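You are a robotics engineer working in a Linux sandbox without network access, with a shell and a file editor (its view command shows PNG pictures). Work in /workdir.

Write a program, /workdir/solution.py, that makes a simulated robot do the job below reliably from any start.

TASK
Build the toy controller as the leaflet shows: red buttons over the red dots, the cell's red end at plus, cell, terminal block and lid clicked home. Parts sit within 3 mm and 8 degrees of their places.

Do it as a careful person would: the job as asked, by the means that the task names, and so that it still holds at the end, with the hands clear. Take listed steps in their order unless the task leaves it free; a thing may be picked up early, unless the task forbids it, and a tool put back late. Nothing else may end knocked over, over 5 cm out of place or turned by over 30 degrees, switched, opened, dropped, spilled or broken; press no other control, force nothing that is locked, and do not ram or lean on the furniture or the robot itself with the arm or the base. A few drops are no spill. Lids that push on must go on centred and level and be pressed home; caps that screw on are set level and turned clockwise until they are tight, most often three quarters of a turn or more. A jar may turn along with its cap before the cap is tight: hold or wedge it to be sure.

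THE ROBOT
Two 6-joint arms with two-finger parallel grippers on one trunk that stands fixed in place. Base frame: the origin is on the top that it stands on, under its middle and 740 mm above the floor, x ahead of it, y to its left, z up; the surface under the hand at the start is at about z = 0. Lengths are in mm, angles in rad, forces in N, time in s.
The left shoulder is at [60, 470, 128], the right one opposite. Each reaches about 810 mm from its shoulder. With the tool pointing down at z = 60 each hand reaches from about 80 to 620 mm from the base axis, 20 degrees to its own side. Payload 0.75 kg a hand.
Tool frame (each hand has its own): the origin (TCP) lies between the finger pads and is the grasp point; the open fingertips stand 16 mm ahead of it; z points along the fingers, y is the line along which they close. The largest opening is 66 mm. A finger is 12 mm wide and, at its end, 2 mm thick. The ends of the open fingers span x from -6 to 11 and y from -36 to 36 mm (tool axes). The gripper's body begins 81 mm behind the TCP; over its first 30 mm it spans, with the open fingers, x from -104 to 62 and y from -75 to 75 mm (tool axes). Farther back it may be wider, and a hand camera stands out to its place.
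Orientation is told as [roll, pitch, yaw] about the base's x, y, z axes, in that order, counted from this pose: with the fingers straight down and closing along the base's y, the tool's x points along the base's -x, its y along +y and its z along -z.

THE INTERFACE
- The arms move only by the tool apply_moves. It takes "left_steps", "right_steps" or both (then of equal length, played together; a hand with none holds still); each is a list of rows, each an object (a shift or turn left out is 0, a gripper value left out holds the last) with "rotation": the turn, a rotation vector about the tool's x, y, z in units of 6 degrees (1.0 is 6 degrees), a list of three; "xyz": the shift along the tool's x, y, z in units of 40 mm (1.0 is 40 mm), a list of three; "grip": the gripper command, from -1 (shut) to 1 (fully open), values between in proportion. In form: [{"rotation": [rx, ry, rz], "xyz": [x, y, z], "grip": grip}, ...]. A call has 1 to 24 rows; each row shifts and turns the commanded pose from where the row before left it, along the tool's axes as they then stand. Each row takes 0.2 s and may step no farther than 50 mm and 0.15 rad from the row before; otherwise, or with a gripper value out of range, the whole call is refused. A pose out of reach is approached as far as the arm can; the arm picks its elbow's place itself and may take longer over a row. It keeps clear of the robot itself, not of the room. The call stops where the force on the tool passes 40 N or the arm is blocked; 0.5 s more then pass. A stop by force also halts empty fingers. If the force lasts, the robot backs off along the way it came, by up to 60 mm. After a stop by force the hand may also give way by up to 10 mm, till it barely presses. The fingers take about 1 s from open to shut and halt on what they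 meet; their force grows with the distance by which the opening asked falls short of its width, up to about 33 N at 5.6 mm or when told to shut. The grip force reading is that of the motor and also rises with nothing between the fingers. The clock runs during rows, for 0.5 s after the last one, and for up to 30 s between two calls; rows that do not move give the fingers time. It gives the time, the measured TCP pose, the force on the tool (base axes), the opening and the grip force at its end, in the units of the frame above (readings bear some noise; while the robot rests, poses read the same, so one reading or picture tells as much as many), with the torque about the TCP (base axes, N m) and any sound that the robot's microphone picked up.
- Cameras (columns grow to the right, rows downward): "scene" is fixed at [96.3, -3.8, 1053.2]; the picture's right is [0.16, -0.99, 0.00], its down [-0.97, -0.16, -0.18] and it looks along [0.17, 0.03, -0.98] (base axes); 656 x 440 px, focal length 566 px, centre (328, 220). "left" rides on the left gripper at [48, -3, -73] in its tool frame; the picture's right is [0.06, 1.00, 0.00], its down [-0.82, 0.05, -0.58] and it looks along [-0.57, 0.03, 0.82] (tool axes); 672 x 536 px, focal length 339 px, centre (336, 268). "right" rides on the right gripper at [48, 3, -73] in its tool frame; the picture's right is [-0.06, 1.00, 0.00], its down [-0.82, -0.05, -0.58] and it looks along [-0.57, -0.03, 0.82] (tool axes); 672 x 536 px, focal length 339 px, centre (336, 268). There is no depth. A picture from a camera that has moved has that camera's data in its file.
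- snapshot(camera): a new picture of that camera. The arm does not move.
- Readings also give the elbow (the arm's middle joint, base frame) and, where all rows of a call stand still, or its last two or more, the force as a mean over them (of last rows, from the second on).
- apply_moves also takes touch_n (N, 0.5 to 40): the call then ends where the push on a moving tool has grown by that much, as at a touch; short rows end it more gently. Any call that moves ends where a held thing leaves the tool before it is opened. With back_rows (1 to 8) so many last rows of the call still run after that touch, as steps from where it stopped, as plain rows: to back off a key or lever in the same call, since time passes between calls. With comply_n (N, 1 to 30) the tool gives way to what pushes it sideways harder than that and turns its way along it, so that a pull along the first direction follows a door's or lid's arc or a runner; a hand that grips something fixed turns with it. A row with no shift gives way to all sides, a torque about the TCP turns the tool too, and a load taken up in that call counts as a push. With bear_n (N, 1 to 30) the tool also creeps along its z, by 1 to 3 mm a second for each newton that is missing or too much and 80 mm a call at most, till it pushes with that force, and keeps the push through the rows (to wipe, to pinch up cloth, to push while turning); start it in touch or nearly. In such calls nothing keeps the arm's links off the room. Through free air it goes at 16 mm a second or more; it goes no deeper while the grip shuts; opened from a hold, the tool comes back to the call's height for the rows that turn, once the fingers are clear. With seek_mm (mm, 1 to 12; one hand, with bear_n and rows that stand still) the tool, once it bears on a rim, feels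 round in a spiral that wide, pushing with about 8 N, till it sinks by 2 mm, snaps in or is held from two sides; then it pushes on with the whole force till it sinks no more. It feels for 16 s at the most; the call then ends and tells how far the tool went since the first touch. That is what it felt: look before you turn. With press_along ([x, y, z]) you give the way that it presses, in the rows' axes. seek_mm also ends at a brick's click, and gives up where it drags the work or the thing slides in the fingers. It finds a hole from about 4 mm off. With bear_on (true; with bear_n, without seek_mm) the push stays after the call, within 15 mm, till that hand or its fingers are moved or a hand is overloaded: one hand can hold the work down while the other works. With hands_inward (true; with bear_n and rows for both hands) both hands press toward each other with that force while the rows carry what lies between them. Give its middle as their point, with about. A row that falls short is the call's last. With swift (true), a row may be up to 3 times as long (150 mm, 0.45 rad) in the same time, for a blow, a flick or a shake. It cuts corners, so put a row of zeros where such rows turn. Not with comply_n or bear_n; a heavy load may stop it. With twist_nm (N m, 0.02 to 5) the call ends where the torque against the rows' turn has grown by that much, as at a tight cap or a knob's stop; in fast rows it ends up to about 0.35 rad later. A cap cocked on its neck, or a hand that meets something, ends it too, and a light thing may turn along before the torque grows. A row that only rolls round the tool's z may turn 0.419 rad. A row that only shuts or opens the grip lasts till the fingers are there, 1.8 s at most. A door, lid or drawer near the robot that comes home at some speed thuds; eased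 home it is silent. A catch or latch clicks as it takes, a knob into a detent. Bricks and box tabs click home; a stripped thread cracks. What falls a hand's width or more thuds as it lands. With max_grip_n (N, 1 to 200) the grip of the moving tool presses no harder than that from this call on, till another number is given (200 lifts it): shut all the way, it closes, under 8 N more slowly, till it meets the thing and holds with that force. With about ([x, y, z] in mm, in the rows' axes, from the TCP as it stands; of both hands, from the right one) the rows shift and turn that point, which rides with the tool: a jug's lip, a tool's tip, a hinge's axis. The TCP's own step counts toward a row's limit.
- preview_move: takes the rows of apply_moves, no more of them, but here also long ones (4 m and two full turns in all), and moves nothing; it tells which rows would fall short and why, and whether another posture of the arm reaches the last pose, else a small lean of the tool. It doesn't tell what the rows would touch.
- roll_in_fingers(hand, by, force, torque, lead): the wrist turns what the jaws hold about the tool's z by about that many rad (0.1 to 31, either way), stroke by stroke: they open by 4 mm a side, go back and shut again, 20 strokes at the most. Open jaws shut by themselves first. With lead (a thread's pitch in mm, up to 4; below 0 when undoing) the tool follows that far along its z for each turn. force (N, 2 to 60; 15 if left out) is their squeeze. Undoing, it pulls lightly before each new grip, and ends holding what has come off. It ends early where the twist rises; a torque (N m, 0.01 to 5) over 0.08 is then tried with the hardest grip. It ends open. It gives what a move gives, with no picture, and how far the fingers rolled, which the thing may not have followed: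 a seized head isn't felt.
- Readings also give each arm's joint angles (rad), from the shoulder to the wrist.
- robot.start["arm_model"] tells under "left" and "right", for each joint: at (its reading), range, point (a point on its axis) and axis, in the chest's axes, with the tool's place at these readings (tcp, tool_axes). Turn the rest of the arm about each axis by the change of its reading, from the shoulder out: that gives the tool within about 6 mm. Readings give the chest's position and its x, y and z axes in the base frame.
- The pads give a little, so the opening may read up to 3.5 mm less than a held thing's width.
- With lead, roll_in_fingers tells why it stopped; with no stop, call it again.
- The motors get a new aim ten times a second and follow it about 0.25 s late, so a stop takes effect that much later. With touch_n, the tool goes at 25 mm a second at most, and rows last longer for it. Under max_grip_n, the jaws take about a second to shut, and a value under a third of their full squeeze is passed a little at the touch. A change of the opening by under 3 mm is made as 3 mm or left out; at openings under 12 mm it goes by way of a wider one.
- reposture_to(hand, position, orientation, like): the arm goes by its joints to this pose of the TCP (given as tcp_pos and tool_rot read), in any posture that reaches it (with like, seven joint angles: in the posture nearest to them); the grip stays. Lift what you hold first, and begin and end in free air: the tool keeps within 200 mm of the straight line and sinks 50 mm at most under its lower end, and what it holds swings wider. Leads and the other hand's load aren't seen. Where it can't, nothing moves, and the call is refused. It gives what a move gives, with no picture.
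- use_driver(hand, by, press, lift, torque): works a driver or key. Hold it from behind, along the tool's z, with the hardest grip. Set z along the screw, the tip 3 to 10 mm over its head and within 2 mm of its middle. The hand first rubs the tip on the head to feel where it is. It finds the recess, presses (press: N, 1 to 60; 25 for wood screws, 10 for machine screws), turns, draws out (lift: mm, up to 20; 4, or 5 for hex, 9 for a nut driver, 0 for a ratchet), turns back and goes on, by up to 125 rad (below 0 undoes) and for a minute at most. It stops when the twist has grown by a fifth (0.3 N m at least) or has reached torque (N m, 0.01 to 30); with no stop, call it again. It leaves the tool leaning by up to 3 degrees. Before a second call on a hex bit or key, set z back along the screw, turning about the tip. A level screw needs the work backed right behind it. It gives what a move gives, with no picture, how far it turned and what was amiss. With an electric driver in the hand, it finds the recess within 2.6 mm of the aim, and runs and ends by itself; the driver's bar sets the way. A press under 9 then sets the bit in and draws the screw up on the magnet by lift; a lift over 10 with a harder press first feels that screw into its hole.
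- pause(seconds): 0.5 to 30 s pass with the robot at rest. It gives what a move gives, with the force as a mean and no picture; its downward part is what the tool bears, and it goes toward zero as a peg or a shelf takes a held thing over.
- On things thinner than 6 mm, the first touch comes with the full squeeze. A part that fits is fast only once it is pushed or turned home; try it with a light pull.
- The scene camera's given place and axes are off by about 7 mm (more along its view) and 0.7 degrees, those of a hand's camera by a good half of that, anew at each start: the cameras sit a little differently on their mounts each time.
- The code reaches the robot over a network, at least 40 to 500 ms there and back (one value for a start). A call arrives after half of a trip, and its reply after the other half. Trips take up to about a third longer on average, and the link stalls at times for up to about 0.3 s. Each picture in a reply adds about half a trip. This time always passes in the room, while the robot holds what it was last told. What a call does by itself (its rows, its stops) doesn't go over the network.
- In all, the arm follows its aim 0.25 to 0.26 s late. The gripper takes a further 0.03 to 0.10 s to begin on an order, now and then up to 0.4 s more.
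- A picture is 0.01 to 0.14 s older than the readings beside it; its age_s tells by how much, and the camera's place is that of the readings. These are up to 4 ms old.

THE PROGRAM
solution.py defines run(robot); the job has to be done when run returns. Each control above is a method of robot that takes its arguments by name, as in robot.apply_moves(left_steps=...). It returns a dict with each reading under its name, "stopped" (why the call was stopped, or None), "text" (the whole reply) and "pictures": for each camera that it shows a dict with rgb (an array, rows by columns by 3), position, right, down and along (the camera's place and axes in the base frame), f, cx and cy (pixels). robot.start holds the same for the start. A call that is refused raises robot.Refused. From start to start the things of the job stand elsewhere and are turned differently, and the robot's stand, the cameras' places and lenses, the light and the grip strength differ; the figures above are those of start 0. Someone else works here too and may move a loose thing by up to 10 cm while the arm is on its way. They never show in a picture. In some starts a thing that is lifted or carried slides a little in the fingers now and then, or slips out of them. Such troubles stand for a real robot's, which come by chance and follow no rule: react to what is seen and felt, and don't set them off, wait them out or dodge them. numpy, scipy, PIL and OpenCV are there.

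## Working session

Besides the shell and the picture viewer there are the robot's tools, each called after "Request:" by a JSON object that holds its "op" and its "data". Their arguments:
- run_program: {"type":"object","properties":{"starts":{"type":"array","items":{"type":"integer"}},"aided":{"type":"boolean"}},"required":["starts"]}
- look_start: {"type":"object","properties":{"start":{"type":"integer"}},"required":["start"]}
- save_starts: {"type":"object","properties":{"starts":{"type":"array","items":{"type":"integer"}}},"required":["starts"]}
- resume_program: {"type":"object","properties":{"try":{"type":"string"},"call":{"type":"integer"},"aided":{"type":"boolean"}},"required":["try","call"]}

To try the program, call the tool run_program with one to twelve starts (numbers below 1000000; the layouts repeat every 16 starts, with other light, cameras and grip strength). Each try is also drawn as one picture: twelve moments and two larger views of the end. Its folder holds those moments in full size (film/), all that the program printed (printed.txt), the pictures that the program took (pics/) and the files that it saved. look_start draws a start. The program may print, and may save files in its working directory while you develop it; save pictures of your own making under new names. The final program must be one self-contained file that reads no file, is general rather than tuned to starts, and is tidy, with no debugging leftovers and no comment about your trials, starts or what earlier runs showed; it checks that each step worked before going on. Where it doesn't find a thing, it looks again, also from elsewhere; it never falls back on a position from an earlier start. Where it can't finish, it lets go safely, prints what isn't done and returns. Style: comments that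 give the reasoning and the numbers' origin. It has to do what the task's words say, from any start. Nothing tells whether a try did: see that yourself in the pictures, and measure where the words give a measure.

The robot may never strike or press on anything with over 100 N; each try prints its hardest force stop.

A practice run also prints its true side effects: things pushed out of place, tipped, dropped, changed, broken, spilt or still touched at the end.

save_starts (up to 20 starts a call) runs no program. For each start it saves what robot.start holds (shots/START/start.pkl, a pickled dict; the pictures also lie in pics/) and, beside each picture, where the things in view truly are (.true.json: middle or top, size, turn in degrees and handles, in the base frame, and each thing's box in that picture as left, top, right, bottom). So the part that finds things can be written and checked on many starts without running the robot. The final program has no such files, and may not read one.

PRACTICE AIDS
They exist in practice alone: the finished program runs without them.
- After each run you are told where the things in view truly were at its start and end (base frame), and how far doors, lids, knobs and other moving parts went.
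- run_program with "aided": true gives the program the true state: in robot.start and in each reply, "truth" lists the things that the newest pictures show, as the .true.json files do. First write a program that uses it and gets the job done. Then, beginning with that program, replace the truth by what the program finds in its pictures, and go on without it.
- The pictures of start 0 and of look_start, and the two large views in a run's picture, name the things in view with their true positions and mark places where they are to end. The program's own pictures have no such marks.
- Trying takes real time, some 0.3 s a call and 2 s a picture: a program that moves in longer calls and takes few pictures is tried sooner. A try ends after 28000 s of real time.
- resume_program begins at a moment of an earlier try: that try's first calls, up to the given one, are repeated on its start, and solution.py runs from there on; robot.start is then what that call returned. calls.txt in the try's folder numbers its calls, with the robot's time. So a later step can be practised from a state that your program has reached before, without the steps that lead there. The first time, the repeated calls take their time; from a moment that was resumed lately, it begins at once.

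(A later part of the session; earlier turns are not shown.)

```bash
cd /workdir && cat src/c_render.py; cat ed.py tl.py t68.py
```

```text
# ----------------------------------------------------------------------------- pictures and rendering

FOCAL, CENTRE, SIZE = 339.0, np.array([336.0, 268.0]), (672, 536)     # the hand cameras' lens


MAT_COLOUR = np.array([70, 85, 100], np.float32)      # pictures are balanced to give the mat this colour


class View:
    """A hand picture in balanced colours, with the camera's pose and the pixels that can be trusted."""

    def __init__(self, camera, rgb, usable):
        self.camera, self.rgb, self.usable = camera, rgb, usable

    def likeness(self):
        """For each material, how much each pixel looks like it (-1 to 1), by its log colour ratios."""
        light = np.log(blur(self.rgb, 0.7) + 6)
        level, a, b = light[..., 1], light[..., 0] - light[..., 1], light[..., 2] - light[..., 1]

        def all_of(*terms):
            return np.clip(np.min(terms, 0), -1, 1)

        # The mat lies at (a, b) = (-0.17, 0.15), the table at (0.05, -0.05), black plastic between.
        sheen = all_of((0.065 - np.hypot(a + 0.045, b - 0.055)) / 0.025, (4.75 - level) / 0.15)
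        green = all_of((-0.38 - a) / 0.12, (-0.08 - b) / 0.1)
        bright = np.clip((level - 4.7) / 0.4, 0, 1)
        red = all_of((a - 0.4) / 0.2, (b + 0.3) / 0.1)
        halo = all_of(np.zeros_like(a), grow(red > 0, 3) - 1.0, -red)       # round a button, red bleeds into black
        return {"red": red, "blue": all_of((b - 0.33) / 0.1),
                "green": green, "steel": -green,
                "wood": all_of((0.07 * bright - 0.11 - b) / 0.04, (b + 0.45) / 0.05, (0.13 - abs(a - 0.01)) / 0.04),
                "black": np.max([sheen, halo, all_of((3.7 - level) / 0.35, (0.3 - abs(a)) / 0.1)], 0),
                "white": all_of((level - 4.95) / 0.1, (0.1 - abs(a)) / 0.03, (0.1 - abs(b - 0.04)) / 0.03),
                "cloth": all_of((-0.42 - b) / 0.1, (a + 0.2) / 0.1)}

    def fixtures(self):
        """Shades and 1/depth of the mat and all that is fixed to it."""
        shades, nearness = render(FIXTURES, inverse(self.camera))
        return shades, np.maximum(nearness, render(WALLS, inverse(self.camera))[1])

    def shows(self, points):
        """Which of these points lie in the trusted part of the picture, not behind something fixed."""
        pixels, depths = project(self.camera, points), apply(inverse(self.camera), points)[..., 2]
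        u, v = np.moveaxis(np.clip(pixels, 0, np.array(SIZE) - 1).astype(int), -1, 0)
        inside = ((pixels > 2) & (pixels < np.array(SIZE) - 2)).all(-1)
        return inside & self.usable[v, u] & (self.fixtures[1][v, u] * (depths - 3) < 1)

    def shows_colour(self, material, point):
        u, v = np.clip(project(self.camera, point), 0, np.array(SIZE) - 1).astype(int)
        return self.likeness[material][v, u] > 0

    def without(self, *things):
        """The same view, not trusted where these (model, pose) pairs stand in it."""
        usable = self.usable
        for model, where in things:
            usable = usable & ~grow(silhouette(model, where, self.camera), 2)
        view = copy.copy(self)
        view.usable = usable
        return view


def blur(image, sigma):
    return cv2.GaussianBlur(image, (0, 0), sigma, borderType=cv2.BORDER_REPLICATE) if sigma else image


def grow(mask, by):
    return cv2.dilate(mask.astype(np.uint8), np.ones((2 * by + 1,) * 2, np.uint8)) > 0


def rays(pixels):
    return np.c_[(np.asarray(pixels) - CENTRE) / FOCAL, np.ones(len(pixels))]


def project(camera, points):
    local = apply(inverse(camera), points)
    return local[..., :2] / np.maximum(local[..., 2:], 1e-3) * FOCAL + CENTRE


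def on_plane(camera, pixels, height):
    """Where these pixels' rays meet a level plane (very far off for rays that don't go down)."""
    directions = rays(pixels) @ camera[:3, :3].T
    return camera[:3, 3] + directions * ((height - camera[2, 3]) / np.minimum(directions[:, 2:], -1e-3))


def render(model, M, window=(0, 0, *SIZE), scale=1.0):
    """Shade number and 1/depth over a window of the picture, for the model at M in the camera's frame."""
    x0, y0, x1, y1 = window
    X, Y = ((((np.arange(round((b - a) * scale)) + 0.5) / scale + a - c) / FOCAL).astype(np.float32)
            for a, b, c in ((x0, x1, CENTRE[0]), (y0, y1, CENTRE[1])))
    shades, nearness = np.zeros((len(Y), len(X)), np.uint8), np.zeros((len(Y), len(X)), np.float32)
    corners, normals = apply(M, model.corners), model.normals @ M[:3, :3].T
    offsets = model.offsets + normals @ M[:3, 3]
    front = np.nonzero((offsets < -1e-3) & (corners[..., 2].min(1) > 3))[0]
    corners, planes = corners[front], (normals[front] / offsets[front, None]).astype(np.float32)
    flat = corners[..., :2] / corners[..., 2:]
    columns = np.searchsorted(X, [flat[..., 0].min(1), flat[..., 0].max(1)])
    rows = np.searchsorted(Y, [flat[..., 1].min(1), flat[..., 1].max(1)])
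    # Each edge bounds its face from the left or from the right; `cuts` is where, row by row.
    edges = np.cross(np.roll(corners, -1, 1), corners)
    slope = np.where(abs(edges[..., :1]) < 1e-6, 1e-6, edges[..., :1])
    cuts = -(edges[..., 1:2] * Y + edges[..., 2:] + 1e-3) / slope
    lefts, rights = np.where(slope > 0, cuts, -9).max(1), np.where(slope < 0, cuts, 9).min(1)
    for i in np.nonzero((columns[1] > columns[0]) & (rows[1] > rows[0]))[0]:
        u, v = slice(*columns[:, i]), slice(*rows[:, i])
        near = planes[i, 0] * X[u] + (planes[i, 1] * Y[v, None] + planes[i, 2])
        seen = (X[u] >= lefts[i, v, None]) & (X[u] <= rights[i, v, None]) & (near > nearness[v, u])
        np.copyto(nearness[v, u], near, where=seen)
        shades[v, u][seen] = model.shade[front[i]]
    return shades, nearness


def silhouette(model, where, camera):
    return render(model, inverse(camera) @ where)[0] > 0


def window_round(camera, points, margin):
    local = apply(inverse(camera), points)
    pixels = project(camera, points)[local[:, 2] > 3]
    if not len(pixels):
        return None
    low, high = np.maximum(pixels.min(0) - margin, 0), np.minimum(pixels.max(0) + margin, SIZE)
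    return (*low.astype(int), *high.astype(int)) if (high - low).min() > margin + 2 else None


def crop(image, window):
    return image[window[1]:window[3], window[0]:window[2]]


def imitate(model, where, view, soften):
    """Paints the model as the view's camera would see it, to be compared with the real picture.

    Nothing is assumed about the light: each shade gets the colour that suits the picture best, and
    the background is carried in from round the outline. Both pictures are blurred by `soften`.
    """
    window = window_round(view.camera, apply(where, model.points), 8 + 3 * soften)
    if window is None:
        return None
    shades, nearness = render(model, inverse(view.camera) @ where, window, 3)
    nearness = nearness[1::3, 1::3]
    hidden = (nearness > 0) & (crop(view.fixtures[1], window) * (1 - 3 * nearness) > nearness)
    real, usable = crop(view.rgb, window), crop(view.usable, window) & ~hidden
    present = np.nonzero(np.bincount(shades.ravel())[1:])[0] + 1
    if not len(present):
        return None
    sigma = np.hypot(0.7, soften)       # 0.7 px is the cameras' own blur
    cover = [cv2.resize((shades == k).view(np.uint8) * np.uint8(255), real.shape[1::-1],
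                        interpolation=cv2.INTER_AREA).astype(np.float32) / 255 for k in present]
    outside = ((blur(sum(cover), 0.6 * sigma + 0.4) < 0.03) & usable).astype(np.float32)
    cover = np.stack([blur(c, sigma) for c in cover], -1)
    solid = cover.sum(-1)
    used = (solid > 0.02) & (blur(usable.astype(np.float32), sigma) > 0.97)
    if used.sum() < 30:
        return None
    known = np.dstack([real * outside[..., None], outside])
    known = blur(known, 2.5) + 0.02 * cv2.blur(known, (25, 25))
    background = known[..., :3] / (known[..., 3:] + 1e-9)
    behind = (1 - solid)[..., None] * background
    real = blur(real, soften)
    A, wanted, weight = cover[used], (real - behind)[used], np.ones(used.sum(), np.float32)
    for _ in range(2):
        weighted = A * weight[:, None]
        colours = np.linalg.solve(weighted.T @ A + 0.3 * np.eye(len(present)),
                                  weighted.T @ wanted + 0.3 * wanted.sum(0) / A.sum()).astype(np.float32)
        misfit = ((wanted - A @ colours) ** 2).sum(1)
        weight = 1 / (1 + misfit / (4 * np.median(misfit) + 1))
    # The facets that stand for a round side have no edges in the real picture.
    materials = np.array(model.materials)[present]
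    smooth = np.max([cover[..., materials == material].sum(-1) for material in ("blue", "red", "white")], 0) > 0.97
    return dict(real=real, painted=cover @ colours + behind, background=background, used=used, window=window,
                nearness=nearness, smooth=smooth)


def pull_of_view(model, where, view, soften):
    """Normal equations for the nudge of the model that makes its painting more like the picture."""
    shown = imitate(model, where, view, soften)
    if shown is None:
        return np.zeros((6, 6)), np.zeros(6)
    reach = 2 * int(2 * np.hypot(1, soften)) + 1
    nearness = cv2.dilate(shown["nearness"], np.ones((reach, reach), np.uint8))
    gx, gy = (cv2.Sobel(shown["painted"], -1, a, 1 - a, ksize=1) / 2 for a in (1, 0))
    contrast = (gx * gx + gy * gy).sum(-1)
    edge = shown["used"] & ~shown["smooth"] & (nearness > 0) & (contrast > 0.5)
    if edge.sum() < 10:
        return np.zeros((6, 6)), np.zeros(6)
    ray = rays(np.argwhere(edge)[:, ::-1] + 0.5 + shown["window"][:2])
    near, axes = nearness[edge][:, None], view.camera[:3, :3]
    lever = apply(view.camera, ray / near) - where[:3, 3]
    J = 0
    for k, gradient in enumerate((gx, gy)):
        flow = (axes[:, k] - ray[:, k:k + 1] * axes[:, 2]) * FOCAL * near
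        J = J - gradient[edge][..., None] * np.c_[flow, np.cross(lever, flow)][:, None]
    error = (shown["real"] - shown["painted"])[edge]
    misfit = (error ** 2).sum(1)
    # Glare, shadows and stray things count little; neighbouring pixels are not independent.
    weight = 1 / (np.median(misfit) + 0.05 * contrast[edge] + 2 + misfit / 3) / (6 + 6 * soften ** 2)
    J = J.reshape(-1, 6)
    weighted = J.T * np.repeat(weight, 3)
    return weighted @ J, weighted @ error.ravel()


def fit(model, where, views, doubt, softens=(2, 2, 1, 1, 0, 0), axes=np.eye(3)):
    """Refines a model's pose on the views. `doubt` is how far it may shift and turn along these axes."""
    expected, both = where, np.kron(np.eye(2), axes)
    prior = both / np.array(doubt, float) ** 2 @ both.T
    for soften in softens:
        H, g = prior.copy(), prior @ difference(expected, where)
        for view in views:
            more_H, more_g = pull_of_view(model, where, view, soften)
            H, g = H + more_H, g + more_g
        # The colours adapt to a misplaced model and so damp each step; 1.25 makes up for it.
        where = nudged(where, 1.25 * np.linalg.solve(H, g))
    return where


def fit_about(faces, point, where, *arguments):
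    """As fit, for a shape that turns about this point of itself."""
    return fit(Model(moved(faces, pose(-point))), where @ pose(point), *arguments) @ pose(-point)


# ----------------------------------------------------------------------------- the mat's grid

def line_points(rgb, where):
    """Sub-pixel points on thin bright lines, with the lines' normals."""
    light = blur(np.log(rgb.sum(2) + 18), 1.3)
    gx, gy = cv2.Sobel(light, -1, 1, 0, ksize=1) / 2, cv2.Sobel(light, -1, 0, 1, ksize=1) / 2
    xx, yy = cv2.Sobel(light, -1, 2, 0, ksize=1), cv2.Sobel(light, -1, 0, 2, ksize=1)
    xy = cv2.Sobel(gx, -1, 0, 1, ksize=1) / 2
    strength = np.maximum(np.hypot((xx - yy) / 2, xy) - (xx + yy) / 2, 0)
    angle = np.arctan2(blur(-2 * xy * strength, 3), blur((yy - xx) * strength, 3)) / 2
    nx, ny = np.cos(angle), np.sin(angle)
    curve = xx * nx * nx + 2 * xy * nx * ny + yy * ny * ny
    peak = -(gx * nx + gy * ny) / np.minimum(curve, -1e-6)
    found = (curve < -0.007) & (abs(peak) < 0.55) & where
    _, labels, stats, _ = cv2.connectedComponentsWithStats(found.view(np.uint8))
    found &= stats[labels, cv2.CC_STAT_AREA] >= 12
    normals = np.c_[nx[found], ny[found]]
    return np.argwhere(found)[:, ::-1] + 0.5 + peak[found][:, None] * normals, normals


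def settle_on_grid(camera, ray, family, widths):
    """Moves the camera till the rays meet the nearest grid lines. Gives pose, misses (px), information."""
    across, n = np.eye(3)[family], np.arange(len(ray))
    for width in widths:
        direction = ray @ camera[:3, :3].T
        depth = (MAT_TOP - camera[2, 3]) / direction[:, 2]
        lever = direction * depth[:, None]
        miss = (lever[n, family] + camera[family, 3] + GRID_PITCH / 2) % GRID_PITCH - GRID_PITCH / 2
        slope = across - np.outer(direction[n, family] / direction[:, 2], UP)
        to_pixels = FOCAL / depth / norm((slope @ camera[:3, :3])[:, :2])
        J, miss = np.c_[slope, np.cross(lever, slope)] * to_pixels[:, None], miss * to_pixels
        weighted = J.T / (1 + (miss / width) ** 2) ** 2
        H = weighted @ J + np.diag([0.1] * 3 + [1e3] * 3)
        camera = nudged(camera, -np.linalg.solve(H, weighted @ miss))
    return camera, miss, H


def grid_guesses(camera, ray, planes):
    """Camera poses that suit the grid, for a reading that may be several degrees off."""
    for lean in itertools.product(np.arange(-3, 4) * 0.03, repeat=2):
        axes = rot([*lean, 0]) @ camera[:3, :3]
        normal = planes @ axes.T
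        axes = rz(-np.angle(np.exp(4j * np.arctan2(normal[:, 1], normal[:, 0])).sum()) / 4) @ axes
        normal, direction = planes @ axes.T, ray @ axes.T
        family = (abs(normal[:, 1]) > abs(normal[:, 0])).astype(int)
        # At the right height the lines of each family fall in step with the grid's pitch.
        heights = (camera[2, 3] - MAT_TOP) * np.exp(np.linspace(-0.15, 0.15, 31))
        turns = np.outer(heights, direction[np.arange(len(ray)), family] / -direction[:, 2]) / GRID_PITCH
        sums = np.array([np.exp(2j * np.pi * turns[:, family == k]).sum(1) for k in (0, 1)])
        best = np.argmax(abs(sums).sum(0))
        place = -np.angle(sums[:, best]) / (2 * np.pi) * GRID_PITCH
        place += np.round((camera[:2, 3] - place) / GRID_PITCH) * GRID_PITCH
        yield abs(sums[:, best]).sum(), pose([*place, heights[best] + MAT_TOP], axes)


def camera_from_grid(rgb, on_mat, camera, rough):
    """The camera's true pose (but for whole squares) and its covariance, or None."""
    pixels, normals = line_points(rgb, on_mat)
    near = norm(on_plane(camera, pixels, MAT_TOP) - camera[:3, 3]) < 2.5 * (camera[2, 3] - MAT_TOP)
    ray, normals = rays(pixels[near]), normals[near]
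    if len(ray) < 200:
        return None
    planes = np.cross(ray, np.c_[-normals[:, 1], normals[:, 0], np.zeros(len(ray))])
    guesses = [camera]
    if rough:
        few = slice(None, None, len(ray) // 300 + 1)
        guesses = [g for _, g in sorted(grid_guesses(camera, ray[few], planes[few]), key=lambda g: -g[0])[:4]]
    results = []
    for guess in guesses:
        normal = planes @ guess[:3, :3].T
        family = (abs(normal[:, 1]) > abs(normal[:, 0])).astype(int)
        results.append(settle_on_grid(guess, ray, family, (8, 5, 3, 2, 1, 0.7, 0.5, 0.5)))
    camera, miss, H = max(results, key=lambda result: (abs(result[1]) < 0.8).sum())
    if (abs(miss) < 0.8).mean() < 0.8:
        return None
    # Points along one line share their errors, so each counts as good to 1.5 px only.
    return camera, np.linalg.inv(H) * 1.5 ** 2


def bare_mat(rgb, usable, camera, slack):
    """Pixels that show the blue mat: the bluest wide stretch where the mat should be."""
    coarse = np.argwhere(np.ones((SIZE[1] // 4, SIZE[0] // 4)))[:, ::-1] * 4 + 2
    x, y, _ = on_plane(camera, coarse, MAT_TOP).T
    inside = (abs(x) < MAT_X[1] + slack) & (y > MAT_Y[0] - slack) & (y < MAT_Y[1] + slack)
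    inside = np.kron(inside.reshape(SIZE[1] // 4, -1), np.ones((4, 4), bool)) & usable
    light = np.log(blur(rgb, 2) + 4)
    blue, green = light[..., 2] - light[..., 0], light[..., 2] - light[..., 1]
    if inside.sum() < 3000:
        return np.zeros_like(usable)
    bluest = inside & (blue + green > np.percentile((blue + green)[inside], 80))
    return inside & (abs(blue - np.median(blue[bluest])) < 0.14) & (abs(green - np.median(green[bluest])) < 0.08)
def sub(path,*pairs):
    p='/workdir/'+path;s=open(p).read()
    for a,b in zip(pairs[::2],pairs[1::2]):
        assert s.count(a)==1,(path,s.count(a),a[:80]);s=s.replace(a,b)
    open(p,'w').write(s)
def between_marks(path,a,b,new):
    p='/workdir/'+path;s=open(p).read();i=s.index(a);j=s.index(b,i) if b else len(s)
    open(p,'w').write(s[:i]+new+s[j:])
exec(open('/workdir/t30.py').read())
KINDS={k.name:k for k in (CELL,TERMINAL,SWITCH,PAD,LID)}
def tile(v,point=None,r=30,size=360,model=None,where=None,label='',gain=None):
    if point is None and v.held:
        where=v.camera@inverse(v.eye)@v.held[1] if where is None else where;model=KINDS[v.held[0]].model;point=where[:3,3]
    if point is None: point=(v.camera@inverse(v.eye)@pose([3.5,0,16]))[:3,3]
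    c=project(v.camera,np.array(point,float));R=int(r*FOCAL/norm(v.camera[:3,3]-point))
    c=np.clip(c,R,np.array(SIZE)-R);win=(int(c[0])-R,int(c[1])-R,int(c[0])+R,int(c[1])+R);s=size/(2*R)
    im=cv2.resize(zoom(v.rgb,win,1,gain),(size,size),interpolation=cv2.INTER_CUBIC)
    if model is not None: outline(im,model,inverse(v.camera)@where,s,win,(0,255,255))
    cv2.putText(im,str(label),(3,16),0,.55,(255,255,255),2);return im
def replay(L,side):
    """yields (snapshot count, name, kwargs, reply, aims of the rows, reading)"""
    s=0;T=None
    for nm,k,r in L:
        if nm=='snapshot': s+=1
        if nm=='reposture_to' and k['hand']==side:
            T=pose(k['position'],Rotation.from_euler('xyz',k['orientation']).as_matrix()@FINGERS_DOWN);aims=[solve_joints(side,T)]
        elif nm=='apply_moves' and side+'_steps' in k and T is not None:
            aims=[]
            for x in k[side+'_steps']:
                T=T@pose(np.array(x.get('xyz',[0,0,0.]))*40,rot(np.array(x.get('rotation',[0,0,0.]))*6*DEG));aims.append(solve_joints(side,T))
        else: continue
        yield s,nm,k,r,np.array(aims),np.delete(r[side+'_joint angles'],2)*JOINT_SIGN[side]
def ortho(v,xr,yr,z,s=10,step=5,O=np.eye(4)):
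    X,Y=np.meshgrid((np.arange(xr[0]*s,xr[1]*s)+.5)/s,-(np.arange(-yr[1]*s,-yr[0]*s)+.5)/s)
    P=apply(O,np.c_[X.ravel(),Y.ravel(),np.full(X.size,z)]);u=(project(v.camera,P)-.5).astype(np.float32).reshape(*X.shape,2)
    im=cv2.remap(v.rgb[:,:,::-1].copy(),u[...,0],u[...,1],cv2.INTER_CUBIC)
    im=np.clip(im*(235/np.percentile(im,99)),0,255).astype(np.uint8)
    for x in range(int(np.ceil(xr[0]/step))*step,xr[1],step):
        for y in range(int(np.ceil(yr[0]/step))*step,yr[1],step): cv2.circle(im,(int((x-xr[0])*s),int((yr[1]-y)*s)),1,(255,0,255),-1)
        if x%5==0: cv2.putText(im,str(x),(int((x-xr[0])*s)-8,12),0,.45,(0,255,255),1)
    return im
View.doubt=0
exec(open('t62.py').read().split("if __name__")[0])
def edge_match(model,where,view,shifts,gap=1.0,sat=.35):
    win=window_round(view.camera,apply(where,model.points),4)
    shades,near=render(model,inverse(view.camera)@where,win,2)
    light=np.log(view.rgb+8);trusted=view.usable.astype(np.float32);sums=0;counts=1
    s=lambda im,p: cv2.remap(im,p.astype(np.float32),None,cv2.INTER_LINEAR)
    for across in np.eye(2,dtype=int):
        other=[np.roll(a,-across[::-1],(0,1)) for a in (shades,near)]
        v,u=np.nonzero(shades!=other[0])
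        P=apply(view.camera,rays((np.c_[u,v]+.5+across/2)/2+win[:2])/np.maximum(near,other[1])[v,u,None])
        px=project(view.camera,P+shifts[:,None])-.5
        ok=s(trusted,project(view.camera,P[None])-.5)>.99 if MASK else np.ones((1,len(P)))
        sums=sums+(np.tanh(norm(s(light,px+gap*across)-s(light,px-gap*across))/sat)*ok).sum(1);counts=counts+ok.sum()
    return sums/counts
MASK=False
A,B=np.meshgrid(np.arange(-4,4.1,.25),np.arange(-6,6.1,.5),indexing='ij')   # across sight, along sight
SIGHT=unit(np.array([-44.5,0,89]));ACR=np.array([SIGHT[2],0,-SIGHT[0]])
SH=A.reshape(-1,1)*ACR+B.reshape(-1,1)*SIGHT
if __name__=='__main__':
  O=pickle.load(open('v/slips%s.pkl'%sys.argv[1],'rb'));last=None;rows=[]
  for run,n,name,ih,d2,m0,m1,E in sorted(O,key=lambda o:o[:2]):
    if run!=last:
        L,V=loadlog(run);last=run;snaps=[None]+[r for nm,k,r in L if nm=='snapshot']
    h=V[n];w=h.tool@ih
    mid={'switch':[0,0,1.3],'terminal block':[0,0,0],'key pad':[0,0,-6]}[name];p=apply(w,mid)
    r=apply(inverse(h.base),p);T=[t for t in snaps[n].get('truth',[]) if name in t['name']]
    c=np.array(min(T,key=lambda t:norm(np.array(t['centre'])-r))['centre'],float) if T else np.full(3,np.nan)
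    if norm(c-r)>25: c=c*np.nan
    Es=[]
    for MASK,gap,sat in((False,1.,.35),(True,1.,.35),(False,.7,.5)): Es.append(edge_match(KINDS[name].model,w,h,SH@h.tool[:3,:3].T,gap,sat))
    rows.append((run,n,name,np.array([-c[1],c[0],c[2]])-p,h.tool[:3,:3],Es))
  pickle.dump(rows,open('v/scan%s.pkl'%sys.argv[1],'wb'))
```

```bash
cd /workdir && cat src/f_arm.py src/d_calibration.py; cat dev/run.py dev/logger.py; cat build.py; cat t69.py
```

```text
# ----------------------------------------------------------------------------- one arm

class Trouble(Exception):
    """A step went wrong; the job looks again and takes that step afresh."""


# A picture that makes no sense ends in one of the numerical errors, and is dealt with in the same way.
MISHAPS = Trouble, ValueError, np.linalg.LinAlgError


def between(a, b, share):
    return nudged(a, share * difference(b, a))


def rows_needed(a, b, mm, rad):
    step = difference(b, a)
    return max(1, int(np.ceil(max(norm(step[:3]) / mm, norm(step[3:]) / rad))))


class Link:
    """The robot's controls, with refusals turned into trouble and the clicks that it hears counted."""

    def __init__(self, robot):
        self.robot, self.start, self.clicks = robot, robot.start, 0

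    def call(self, control, **arguments):
        try:
            reply = getattr(self.robot, control)(**arguments)
        except self.robot.Refused as refusal:
            raise Trouble(f"the robot refused a move: {refusal}") from None
        self.clicks += any(sound in str(reply.get("heard")) for sound in ("snap", "click"))
        return reply


# How far each joint's aim must lie beyond its reading for each N mm that it is to press with (rad).
JOINT_GIVE = np.array([10, 4.3, 4.3, 12, 10, 45]) / 1e6


class Arm:
    """Moves one hand to true poses, allowing for its joints' friction, and takes its pictures."""

    def __init__(self, link, side):
        self.link, self.side = link, side
        self.calibration = Calibration(side)
        self.gains = np.ones(3, np.float32)
        self.held = None
        self.read(link.start)
        self.aim, self.heading, self.in_step = self.q, np.zeros(6), False
        # Each joint comes to rest off its aim by: bias + give * load - friction * way it last went.
        self.lag_terms = np.c_[[0, 1, 1.5, 0, 0, 0], [0, 2.5, 2.4, 0, 2.3, 0], [5, 11, 8.8, 2.2, 3, 4.8]] / 1000
        self.lag_doubt = np.array([np.diag([0.003, 0.001, 0.3 * friction]) ** 2 for friction in self.lag_terms[:, 2]])

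    def read(self, reply):
        """The joint angles and the tool's pose are read with independent noise, so both are used."""
        axes = Rotation.from_euler("xyz", reply[f"{self.side}_tool_rot"]).as_matrix() @ FINGERS_DOWN
        angles = np.delete(reply[f"{self.side}_joint angles"], 2) * JOINT_SIGN[self.side]
        other = solve_joints(self.side, pose(reply[f"{self.side}_tcp_pos"], axes))
        self.q = self.reading = np.where(abs(other - angles) < 0.01, (angles + other) / 2, angles)
        self.opening, self.reply = reply[f"{self.side}_opening"], reply

    @property
    def tool(self):
        return self.calibration.tool(self.q)

    def lag_features(self, q, heading):
        return np.c_[np.ones(6), joint_loads(self.side, q), -heading]

    def lag(self, q, heading):
        return (self.lag_terms * self.lag_features(q, heading)).sum(1)

    def learn_lag(self, joints):
        features, surprise = self.lag_features(self.q, self.heading), self.q - self.aim - self.lag(self.q, self.heading)
        for j in np.nonzero(joints)[0]:
            spread = self.lag_doubt[j] @ features[j]
            gain = spread / (features[j] @ spread + 0.002 ** 2)
            self.lag_terms[j] += gain * surprise[j]
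            self.lag_doubt[j] -= np.outer(gain, spread)

    def jump(self, q):
        """Goes to an absolute aim, which also tells us again what the robot's own aim is."""
        heading = np.sign(q - self.q)
        aim = q - self.lag(q, heading)
        T = chain(self.side, aim)[0]
        self.read(self.link.call(
            "reposture_to", hand=self.side, position=T[:3, 3].tolist(), like=np.insert(aim * JOINT_SIGN[self.side], 2, 0).tolist(),
            orientation=Rotation.from_matrix(T[:3, :3] @ FINGERS_DOWN).as_euler("xyz").tolist()))
        self.aim, self.heading, self.in_step = aim, heading, not self.reply["stopped"]

    def play(self, aims, opening=None):
        """Sends the rows that lead from the present aim through these. Gives why they stopped short, or None."""
        rows, corners = [], [chain(self.side, aim)[0] for aim in [self.aim] + aims]
        for a, b in zip(corners, corners[1:]):
            n = rows_needed(a, b, 49, 0.148)
            for k in range(n):
                step = inverse(between(a, b, k / n)) @ between(a, b, (k + 1) / n)
                rows.append({"xyz": (step[:3, 3] / 40).tolist(), "rotation": (rotvec(step[:3, :3]) / (6 * DEG)).tolist()})
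        if opening is not None:
            rows[0]["grip"] = grip_value(opening)
        for k in range(0, len(rows), 24):
            self.read(self.link.call("apply_moves", **{f"{self.side}_steps": rows[k:k + 24]}))
            short = [words for words in ("out of reach", "would meet") if words in self.reply["text"]]
            if self.reply["stopped"] or short:
                self.aim, self.heading, self.in_step = self.q, np.zeros(6), False
                return self.reply["stopped"] or short[0]
        self.aim = aims[-1]
        return None

    def follow(self, goals, opening=None, onward=False, free=True):
        """Passes through these joint readings, one a row. Gives why it stopped short, or None.

        `onward` is for a short move that goes on from the last one, and `free` for one that touches nothing.
        """
        if not self.in_step:
            with contextlib.suppress(Trouble):
                self.jump(self.q)
        start, q, heading, aims = self.q, self.q, self.heading, []
        # What the lag's model missed stays much the same while a joint goes on a little the same way.
        unexplained = onward * (start - self.aim - self.lag(start, heading))
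        for goal in goals:
            moves = abs(goal - q) > 0.0007
            heading, q = np.where(moves, np.sign(goal - q), heading), np.where(moves, goal, q)
            unexplained = unexplained * (heading == self.heading)
            aims.append(q - self.lag(q, heading) - unexplained * np.exp(-((q - start) / 0.1) ** 2))
        why = self.play(aims, opening)
        if not why:
            self.heading = heading
            if self.in_step and free:
                self.learn_lag((abs(q - start) > 0.01) & (abs(self.q - q) < 0.02))
        return why

    def bear(self, point, forces):
        """Presses at a point with these forces (N), one a row, and lets up again.

        The soft joints act as springs, so an aim beyond the touch sets the force and its direction.
        The robot's own bear_n only sets the downward part, and shoves sideways half as hard.
        """
        _, axes, at = chain(self.side, self.q)
        base = self.calibration.base
        bends = JOINT_GIVE * (np.array(forces) @ base[:3, :3] @ np.cross(axes, apply(inverse(base), point) - at).T)
        friction = self.lag_terms[:, 2] * (np.clip(bends / 0.002, -1, 1) - self.heading)
        start = self.aim
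        if not self.play(list(start + bends + friction)):
            self.play([start])

    def joints(self, tool):
        q = self.calibration.joints(tool)
        if np.isnan(q).any():
            raise Trouble("a pose is out of reach")
        return q

    def straight(self, start, goal, mm):
        n = rows_needed(start, goal, mm, 0.11)
        return [self.joints(between(start, goal, (k + 1) / n)) for k in range(n)]

    def grip(self, opening):
        self.read(self.link.call("apply_moves", **{f"{self.side}_steps": [{"grip": grip_value(opening)}]}))

    def find_fingertips(self, pictures):
        """Corrects the camera's mount. In the mean of several pictures only the fingers stay sharp."""
        nominal = NOMINAL_EYE[self.side]
        self.calibration.mount = shifted(nominal, -fingertip_shift(np.mean(pictures, 0, np.float32), nominal))
        self.calibration.set(self.calibration.errors)

    def look(self):
        picture = self.link.call("snapshot", camera=self.side)["pictures"][self.side]
        told = solve_joints(self.side, pose(picture["position"], np.c_[picture["right"], picture["down"], picture["along"]])
                            @ inverse(NOMINAL_EYE[self.side]))
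        reading = np.where(abs(told - self.reading) < 0.01, (told + self.reading) / 2, self.reading)
        rgb = np.asarray(picture["rgb"], np.float32)
        camera, doubt = self.calibration.predict(reading)
        fingers = render(Model(finger_faces(self.opening, 85)), inverse(self.calibration.eye))[0] > 0
        usable = ~grow(fingers, 4)
        mat = bare_mat(rgb, ~grow(fingers, 10), camera, min(doubt, 30))
        if mat.sum() > 4000:
            self.gains = MAT_COLOUR / np.maximum(np.median(rgb[mat], 0), 10)
        found = camera_from_grid(rgb, ~grow(~mat, 3), camera, doubt > 2)
        rgb, self.q = rgb * self.gains, reading
        if found:
            measured, covariance = found
            if doubt > 4:
                shift = squares_off(rgb, measured)
            else:
                shift = np.round((camera[:3, 3] - measured[:3, 3]) / GRID_PITCH) * GRID_PITCH * [1, 1, 0]
            if shift is not None and norm(measured[:3, 3] + shift - camera[:3, 3]) < 5 + 3 * doubt:
                self.calibration.learn(reading, shifted(measured, shift), covariance)
                camera = self.calibration.weighed(reading, shifted(measured, shift), covariance)
                self.q = self.joints(camera @ inverse(self.calibration.eye))
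        view = View(camera, rgb, usable)
        view.doubt = self.calibration.predict(reading)[1]
        return view


def grip_value(opening):
    return float(np.clip(2 * opening / WIDE_OPEN - 1, -1, 1))


# ----------------------------------------------------------------------------- calibration

# The hand cameras' nominal places on the tools, as the start's readings give them.
NOMINAL_EYE = {"left": pose([47.78, -2.59, -73.84], Rotation.from_matrix(
                   [[0.0607, -0.8166, -0.574], [0.9982, 0.0498, 0.0346], [0.0003, -0.5751, 0.8181]]).as_matrix()),
               "right": pose([47.68, 2.74, -73.41], Rotation.from_matrix(
                   [[-0.0589, -0.8167, -0.574], [0.9983, -0.0483, -0.0337], [-0.0002, -0.575, 0.8181]]).as_matrix())}
# The robot faces the mat from about 290 mm; the pictures settle where it really stands.
NOMINAL_BASE = pose([-40, -290, 0], rz(np.pi / 2))


def cross_matrix(v):
    return np.cross(np.eye(3), v)


def fingertip_shift(rgb, eye):
    """How far the open fingertips lie from where the camera at `eye` expects them (tool axes)."""
    light = np.log(blur(rgb.sum(2), 1) + 12)
    ends = []
    for s in (-1, 1):
        def corner(back, side, thick):
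            section = finger_section(TIP - back)
            return section[side], s * (WIDE_OPEN / 2 + thick * section[2]), TIP - back
        # The three edges that form each fingertip's outline.
        ends += [(corner(0, 0, 0), corner(0, 1, 0)), (corner(0, 0, 0), corner(20, 0, 0)),
                 (corner(0, 1, 1), corner(20, 1, 1))]
    ends = np.repeat(np.array(ends), 8, 0)
    points = ends[:, 0] + np.tile(np.linspace(0.15, 0.85, 8), 6)[:, None] * (ends[:, 1] - ends[:, 0])
    across = (project(eye, ends[:, 1]) - project(eye, ends[:, 0]))[:, ::-1] * [1, -1]
    core = project(eye, points * [0, 1.05, 0] + [TIP_MIDDLE, 0, TIP - 10])
    outward = across * (np.sign(((project(eye, points) - core) * across).sum(1)) / norm(across))[:, None]

    def sample(pixels):
        return cv2.remap(light, (pixels - 0.5).astype(np.float32), None, cv2.INTER_LINEAR)

    best = np.zeros(3)
    for step, n in ((0.8, 15), (0.2, 6), (0.05, 5)):
        shifts = best + step * np.array(list(itertools.product(range(-n, n + 1), repeat=3)))
        pixels, gap = project(eye, points + shifts[:, None]), outward * max(1, 2 * step)
        best = shifts[np.argmax(np.tanh((sample(pixels + gap) - sample(pixels - gap)) / 0.6).sum(1))]
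    return best


class Calibration:
    """Where a tool and its camera truly are for given joint readings, learnt from all its pictures.

    The unknowns are the joints' zeros, their give per N m, the base's pose and the camera's mount.
    """
    SPREAD = np.r_[0.006, 0.01, 0.01, 0.05, 0.05, 0.05, [0.001] * 3, [0.005] * 3,
                   60, 30, 4, 0.01, 0.01, 0.06, 0.4, 0.4, 0.6, [0.007] * 3]
    READING_NOISE = 0.0007

    def __init__(self, side):
        self.side, self.sightings = side, []
        self.mount = NOMINAL_EYE[side]
        self.set(np.zeros(24))
        self.covariance = np.diag(self.SPREAD ** 2)

    def set(self, errors):
        self.errors = errors
        self.base = nudged(NOMINAL_BASE, errors[12:18])
        self.eye = nudged(np.eye(4), errors[18:]) @ self.mount

    def joint_errors(self, q):
        return self.errors[:6] + self.errors[6:12] * joint_loads(self.side, q)

    def tool(self, q):
        return self.base @ chain(self.side, q + self.joint_errors(q))[0]

    def rough_joints(self, tools):
        """Readings for many tool poses at once, leaving out the slight give of the joints."""
        return solve_joints(self.side, inverse(self.base) @ tools) - self.errors[:6]

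    def joints(self, tool):
        q = self.rough_joints(tool)
        return q - self.errors[6:12] * joint_loads(self.side, q)

    def linearised(self, q):
        """The camera's pose, and the nudge that each unknown gives it."""
        loads = joint_loads(self.side, q)
        tool, axes, at = chain(self.side, q + self.errors[:6] + self.errors[6:12] * loads)
        tool, axes, at = self.base @ tool, axes @ self.base[:3, :3].T, apply(self.base, at)
        camera = tool @ self.eye
        by_joints = np.vstack([np.cross(axes, camera[:3, 3] - at).T, axes.T])
        by_base, by_mount = np.eye(6), np.eye(6)
        by_base[:3, 3:] = -cross_matrix(camera[:3, 3] - self.base[:3, 3])
        by_mount[:3, 3:] = -cross_matrix(self.eye[:3, 3])
        return camera, np.hstack([by_joints, by_joints * loads, by_base, np.kron(np.eye(2), tool[:3, :3]) @ by_mount])

    def predict(self, q):
        """The camera's pose and how uncertain its place is (mm)."""
        camera, J = self.linearised(q)
        return camera, np.sqrt(np.trace(J[:3] @ self.covariance @ J[:3].T))

    def weighed(self, q, camera, covariance):
        """The pose between a sighted one and the predicted one. A small patch of grid leaves much open."""
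        expected, J = self.linearised(q)
        spread = self.READING_NOISE ** 2 * J[:, :6] @ J[:, :6].T + np.diag([0.3] * 3 + [0.0015] * 3) ** 2
        return nudged(expected, spread @ np.linalg.solve(spread + covariance, difference(camera, expected)))

    def learn(self, q, camera, covariance):
        self.sightings.append((q, camera, covariance + np.diag([0.1] * 3 + [0.0004] * 3) ** 2))
        early = len(self.sightings) < 8
        for _ in range(4 if early else 1):
            H = np.diag(self.SPREAD ** -2)
            g = -H @ self.errors
            for q, camera, covariance in self.sightings:
                expected, J = self.linearised(q)
                weight = np.linalg.inv(covariance + self.READING_NOISE ** 2 * J[:, :6] @ J[:, :6].T)
                miss = difference(camera, expected)
                if not early:       # a stray sighting must not spoil the rest
                    weight = weight / (1 + miss @ weight @ miss / 60)
                H, g = H + J.T @ weight @ J, g + J.T @ weight @ miss
            self.covariance = np.linalg.inv(H)
            self.set(self.errors + self.covariance @ g)


def squares_off(rgb, camera):
    """By how many whole squares the camera is misplaced, going by the housing's red dots."""
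    red = (rgb[..., 0] > 1.55 * rgb[..., 1]) & (rgb[..., 0] > 1.4 * rgb[..., 2]) & (rgb[..., 0] > 50)
    _, _, stats, middles = cv2.connectedComponentsWithStats(red.view(np.uint8))
    middles = middles[1:][stats[1:, cv2.CC_STAT_AREA] >= 8]
    if len(middles) < 4:
        return None
    gaps = (DOTS[:, None] - on_plane(camera, middles + 0.5, FLOOR)).reshape(-1, 3)
    squares = np.round(gaps / GRID_PITCH) * GRID_PITCH + 0.0
    shifts, votes = np.unique(squares[norm(gaps - squares) < 2], axis=0, return_counts=True)
    return shifts[np.argmax(votes)] if len(votes) and votes.max() >= 4 else None
class Cap(BaseException): pass
WALL,TROUBLES,T0,COUNT=3000,8,time.time(),[0]
def note(*a):
    print(*[round(float(x),2) if isinstance(x,(float,np.floating)) else x for x in a])
    if a[0]=='TROUBLE':
        COUNT[0]+=1
        if not isinstance(a[1],Trouble): traceback.print_exc();traceback.print_exc(file=_out)
    if a[0] in('PLAN','TROUBLE') and (COUNT[0]>TROUBLES or time.time()-T0>WALL): raise Cap()
_look=Arm.look
def look(self):
    n=len(self.calibration.sightings);pred=self.calibration.predict(self.reading)[0];v=_look(self);good=len(self.calibration.sightings)>n
    print('   look #%d'%sum(e[0]=='snapshot' for e in LOG),self.side,'grid' if good else 'NOGRID',difference(v.camera,pred)[:3],'call',sum(e[0] not in('view','start') for e in LOG),'cpu %.0f'%time.process_time())
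    LOG.append(('view',dict(side=self.side,tag=('look',),camera=v.camera,gains=self.gains,good=good,opening=self.opening,eye=self.calibration.eye,base=self.calibration.base,q=self.q,held=self.held and (self.held.part.kind.name,self.held.in_hand)),{}))
    if len(LOG)%40<2: save_log()
    return v
Arm.look=look
_read=Arm.read
def read(self,reply):
    odd=[l for l in reply['text'].split('\n') if not l.startswith(('left_','right_','chest','t:','left joints','right joints'))]
    if odd and reply.get('t',0)>0: print('   TEXT',' | '.join(odd)[:250])
    _read(self,reply)
Arm.read=read
import os
START=int(os.getcwd().split('start')[-1]) if 'start' in os.getcwd() else -1
_run=run
import resource
def run(robot):
    try: _run(Spy(robot))
    except Cap: _print('CAPPED')
    except Exception: traceback.print_exc();traceback.print_exc(file=_out)
    save_log();print('END');_print('wall %.0f cpu %.0f troubles %d rss %d'%(time.time()-T0,time.process_time(),COUNT[0],resource.getrusage(0).ru_maxrss//1024))
import pickle,time,traceback
np.set_printoptions(suppress=True,linewidth=200,precision=2)
LOG=[]
class Spy:
    def __init__(s,robot): s._r=robot;s.start=robot.start;s.Refused=robot.Refused;LOG.append(('start',{},{a:b for a,b in robot.start.items() if a!='pictures'}))
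    def __getattr__(s,name):
        def call(**k):
            r=getattr(s._r,name)(**k);LOG.append((name,k,{a:b for a,b in r.items() if a!='pictures'}));return r
        return call
def save_log():
    pickle.dump(LOG,open('light.pkl','wb'))
_out=open('debug.txt','w',buffering=1);_print=print
def print(*a,**k): _print(*a,**k,file=_out)
import sys,glob
parts=sorted(glob.glob('/workdir/src/[a-y]_*.py'))
text=''.join(open(p).read() for p in parts)
for extra in sys.argv[1:]: text+='\n\n'+open(extra).read()
open('/workdir/solution.py','w').write(text)
compile(text,'solution.py','exec');print(len(text.split('\n')),'lines')
exec(open("t68.py").read().split("\nif __name__")[0])
rows=sorted(pickle.load(open('v/scan0.pkl','rb'))+pickle.load(open('v/scan1.pkl','rb')),key=lambda r:r[:2])
T={}
for run in {r[0] for r in rows}:
    R=[r for r in rows if r[0]==run];off=np.nanmedian([r[3] for r in R],0)
    for r in R: T[r[:2]]=(r[3]-off)@r[4]
for v in range(3):
    for name in('switch','terminal block','key pad'):
        R=[r for r in rows if r[2]==name];k=np.array([r[5][v].argmax() for r in R])
        print(v,name,len(R),'across',np.percentile(A.ravel()[k],[2,16,50,84,98]),'along',np.percentile(B.ravel()[k],[2,16,50,84,98]))
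for r in rows:
    t=T[r[:2]];E=r[5][0];k=E.argmax()
    if abs(A.ravel()[k])>.8 or 1.6<np.hypot(t[0],t[2])<10:
        print(r[0],r[1],r[2][:3],'truth',t[[0,2]].round(1),*[SH[(E-.002*(SH**2).sum(1)).argmax()][[0,2]].round(1) for E in r[5]],'gain %.2f'%(E.max()-E[norm(SH)<.8].max()))
```

```bash
cd /workdir && grep -n RESULT runs/021_start3/debug.txt | tail -40 | cut -c1-160; tail -5 runs/021_start3/debug.txt | cut -c1-200
```

```text
77:RESULT cell [ 0.44  0.84  4.16  0.01 -3.92 -0.  ] 0.9 False
87:RESULT cell [-0.04  0.01  0.42 -0.   -0.85 -0.38] 0.94 True
166:RESULT terminal block [-0.11 -0.38 -0.08 -3.15  1.28  0.38] 0.81 True
259:RESULT left switch 3 [-0.15 -0.22 -0.68  0.    0.    0.  ] 0.81 False
262:RESULT left switch 4 [ 0.23 -0.22 -0.15 -0.    0.    0.  ] 0.74 False
265:RESULT left switch 2 [ 0.14 -0.31 -0.29 -0.    0.    0.  ] 0.75 False
268:RESULT left switch 1 [ 0.12  0.08 -0.17  0.    0.    0.  ] 0.8 False
426:RESULT right switch 3 [-0.35 -0.08 -0.12  0.    0.   -0.  ] 0.82 False
429:RESULT right switch 2 [ 0.35  0.33 -0.23 -0.    0.   -0.  ] 0.84 False
432:RESULT right switch 1 [ 0.44 -0.13 -0.42  0.    0.   -0.  ] 0.86 False
435:RESULT right switch 4 [ 0.14  0.14 -0.33 -0.    0.   -0.  ] 0.87 False
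440:RESULT left switch 3 [-0.38  0.49  0.78  0.    0.   -0.  ] 0.82 False
443:RESULT left switch 4 [-0.17 -0.06 -0.45 -0.    0.    0.  ] 0.88 False
446:RESULT left switch 2 [ 0.14  0.24 -0.31 -0.    0.    0.  ] 0.87 False
449:RESULT left switch 1 [ 0.05  0.25 -0.13 -0.    0.    0.  ] 0.85 False
495:RESULT lid [-0.03 -0.11 -0.63 -0.09 -0.07 -0.16] 0.88 True
613:RESULT left key pad 4 [ 0.51  0.33  1.07 -3.76  0.27 -0.6 ] 0.93 False
616:RESULT left key pad 1 [ 0.84  0.32  0.53  0.4  -0.17 -0.14] 0.98 False
619:RESULT left key pad 2 [ 0.21  0.58  0.62 -0.04 -0.5  -0.25] 0.96 False
622:RESULT left key pad 3 [ 0.66 -0.09  0.85  0.27  1.13 -0.54] 0.96 False
747:RESULT right key pad 2 [ 1.39 -0.19  0.54  0.32  0.05  0.14] 0.96 False
750:RESULT right key pad 1 [ 1.27 -0.23  0.57  0.2   0.75 -0.05] 0.98 False
753:RESULT right key pad 4 [ 0.78  0.12  1.22 -6.62  0.73 -0.63] 0.93 False
756:RESULT right key pad 3 [ 0.01 -0.34  0.81  0.32  1.97  0.4 ] 0.94 False
761:RESULT left key pad 4 [ 1.21 -0.09  1.7  -8.16  0.6  -0.68] 0.84 False
764:RESULT left key pad 1 [ 1.14  0.49  0.44 -0.35  0.06 -0.49] 0.98 False
767:RESULT left key pad 2 [ 0.96  0.53  0.55  0.55  0.07 -0.19] 0.96 False
770:RESULT left key pad 3 [ 1.67  0.47  0.69 -0.16  1.61 -0.05] 0.94 False
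PLAN key pad [-60.86 -28.65  52.54] [-1. -0.  0.] 0.72 left None 7.63 [ 0.57  0.   -0.82] 1401.2 13 49.74
   look #285 left grid [ 0.55  0.2  -0.27] call 780 cpu 333
   look #286 left grid [-0.5  -0.1   0.15] call 782 cpu 333
Not done: left key pad 4.
END
```

```bash
cd /workdir && sed -n 600,625p runs/021_start3/debug.txt | cut -c1-140; sed -n 740,772p runs/021_start3/debug.txt | cut -c1-140; cat t32.py; cat t30.py; grep -h "RESULT.*key pad" runs/021_start*/debug.txt | awk '{print $2,$5}' | wc -l
```

```text
fixture [0.05 0.07] 0.13
align 1 [ 0.21  0.65 -0.91  0.22 -0.15 -0.19] 0.72
   look #180 right grid [ 0.58 -0.04  0.46] call 534 cpu 205
held [-0.   -0.12 -0.79 -0.    0.    0.  ] 1.09 1.13
fixture [0.43 0.1 ] 0.12
align 2 [ 0.55 -0.58 -0.17  0.11 -0.11 -0.11] 0.59
   look #181 right grid [ 0.73  0.09 -0.08] call 536 cpu 206
fixture [0. 0.] 0.12
down False [ 0.64 -0.09  0.76  0.09 -0.2  -0.14] [-1.4, -2.3, 4.0] 0
   look #182 right grid [ 0.83  0.05 -0.15] call 540 cpu 206
   look #183 right grid [ 0.28 -0.03  0.18] call 542 cpu 207
fixture [0. 0.] 0.12
fixture [0. 0.] 0.16
RESULT left key pad 4 [ 0.51  0.33  1.07 -3.76  0.27 -0.6 ] 0.93 False
fixture [0.24 0.88] 0.12
fixture [-0.14  0.1 ] 0.16
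RESULT left key pad 1 [ 0.84  0.32  0.53  0.4  -0.17 -0.14] 0.98 False
fixture [0. 0.] 0.12
fixture [0. 0.] 0.16
RESULT left key pad 2 [ 0.21  0.58  0.62 -0.04 -0.5  -0.25] 0.96 False
fixture [0. 0.] 0.12
fixture [0. 0.] 0.16
RESULT left key pad 3 [ 0.66 -0.09  0.85  0.27  1.13 -0.54] 0.96 False
PLAN key pad [161.97 189.12  27.  ] [ 0. -0.  1.] 0.9 right right key pad 2 0.41 None 1049.9 22 0.0
   look #184 right grid [ 0.33 -0.23  0.52] call 544 cpu 209
over 0 [ 1.41  2.05 -0.37]
   look #217 right grid [ 0.08 -0.23  0.63] call 636 cpu 225
fixture [1.67 0.01] 0.06
down False [-0.13 -0.22  1.42  0.04  0.27 -0.13] [-0.2, 0.6, 2.5] 0
   look #218 right grid [0.03 0.02 0.15] call 640 cpu 226
   look #219 right grid [0.19 0.18 0.22] call 642 cpu 227
fixture [0. 0.] 0.09
fixture [0. 0.] 0.1
RESULT right key pad 2 [ 1.39 -0.19  0.54  0.32  0.05  0.14] 0.96 False
fixture [0. 0.] 0.09
fixture [0. 0.] 0.1
RESULT right key pad 1 [ 1.27 -0.23  0.57  0.2   0.75 -0.05] 0.98 False
fixture [0. 0.] 0.09
fixture [0. 0.] 0.1
RESULT right key pad 4 [ 0.78  0.12  1.22 -6.62  0.73 -0.63] 0.93 False
fixture [1.2  0.46] 0.09
fixture [1.38 0.11] 0.1
RESULT right key pad 3 [ 0.01 -0.34  0.81  0.32  1.97  0.4 ] 0.94 False
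   look #220 right grid [ 0.31 -0.16 -0.04] call 644 cpu 229
   look #221 right grid [ 0.15 -0.01  0.22] call 646 cpu 230
fixture [0. 0.] 0.1
fixture [0. 0.] 0.13
RESULT left key pad 4 [ 1.21 -0.09  1.7  -8.16  0.6  -0.68] 0.84 False
fixture [1.35 0.83] 0.1
fixture [ 0.39 -0.17] 0.13
RESULT left key pad 1 [ 1.14  0.49  0.44 -0.35  0.06 -0.49] 0.98 False
fixture [0. 0.] 0.1
fixture [0. 0.] 0.13
RESULT left key pad 2 [ 0.96  0.53  0.55  0.55  0.07 -0.19] 0.96 False
fixture [1.03 0.57] 0.1
fixture [-0.27 -0.79] 0.13
RESULT left key pad 3 [ 1.67  0.47  0.69 -0.16  1.61 -0.05] 0.94 False
PLAN key pad [-57.56 -29.41  49.45] [-0.01 -0.14  0.99] 0.89 right left key pad 4 5.09 [ 0.57  0.   -0.82] 1232.1 22 0.0
   look #222 left grid [0.73 0.24 0.12] call 650 cpu 234
exec(open('t30.py').read().split("if __name__")[0])
KINDS={k.name:k for k in (CELL,TERMINAL,SWITCH,PAD,LID)}
def tile(v,point=None,r=30,size=360,model=None,where=None,label='',gain=None):
    if v.held and point is None:
        where=v.camera@inverse(v.eye)@v.held[1] if where is None else where;model=KINDS[v.held[0]].model;point=where[:3,3]
    if point is None: point=(v.camera@inverse(v.eye)@pose([3.5,0,16]))[:3,3]
    c=project(v.camera,np.array(point,float));R=int(r*FOCAL/norm(v.camera[:3,3]-point))
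    c=np.clip(c,R,np.array(SIZE)-R);win=(int(c[0])-R,int(c[1])-R,int(c[0])+R,int(c[1])+R);s=size/(2*R)
    im=cv2.resize(zoom(v.rgb,win,1,gain),(size,size),interpolation=cv2.INTER_CUBIC)
    if model is not None: outline(im,model,inverse(v.camera)@where,s,win,(0,255,255))
    cv2.putText(im,str(label),(3,16),0,.55,(255,255,255),2);return im
if __name__=='__main__':
    L,V=loadlog(sys.argv[1]);ims=[]
    for a in sys.argv[3:]:
        n,*p=a.split(':');ims.append(tile(V[int(n)],np.array(eval(p[0]),float) if p else None,float(sys.argv[2]),label=n))
    mont(ims,'/tmp/m.png',min(5,len(ims)))
exec(open('lib0.py').read())
class Views:
    def __init__(s,d):
        s.d='/workdir/runs/'+d+'/'
        if not os.path.exists(s.d+'light.pkl'):
            L=pickle.load(open(s.d+'log.pkl','rb'))
            for n,k,r in L: r.pop('pictures',None)
            pickle.dump(L,open(s.d+'light.pkl','wb'));os.remove(s.d+'log.pkl')
        s.L=pickle.load(open(s.d+'light.pkl','rb'));s.meta=[None]+[k for n,k,r in s.L if n=='view']
        s.files=[None]+sorted([f for f in glob.glob(s.d+'pics/*.png') if not os.path.basename(f).startswith('000')],key=lambda f:int(os.path.basename(f).split('_')[0]))
    def __len__(s): return len(s.meta)
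    def __getitem__(s,i):
        kw=s.meta[i];rgb=cv2.imread(s.files[i])[...,::-1].astype(np.float32)*kw['gains']
        fingers=render(Model(finger_faces(kw['opening'],85)),inverse(kw['eye']))[0]>0
        v=View(kw['camera'],rgb,~grow(fingers,4));v.__dict__.update({k:kw[k] for k in kw if k!='camera'});v.tool=v.camera@inverse(v.eye);return v
def loadlog(d):
    V=Views(d);return V.L,V
92
```

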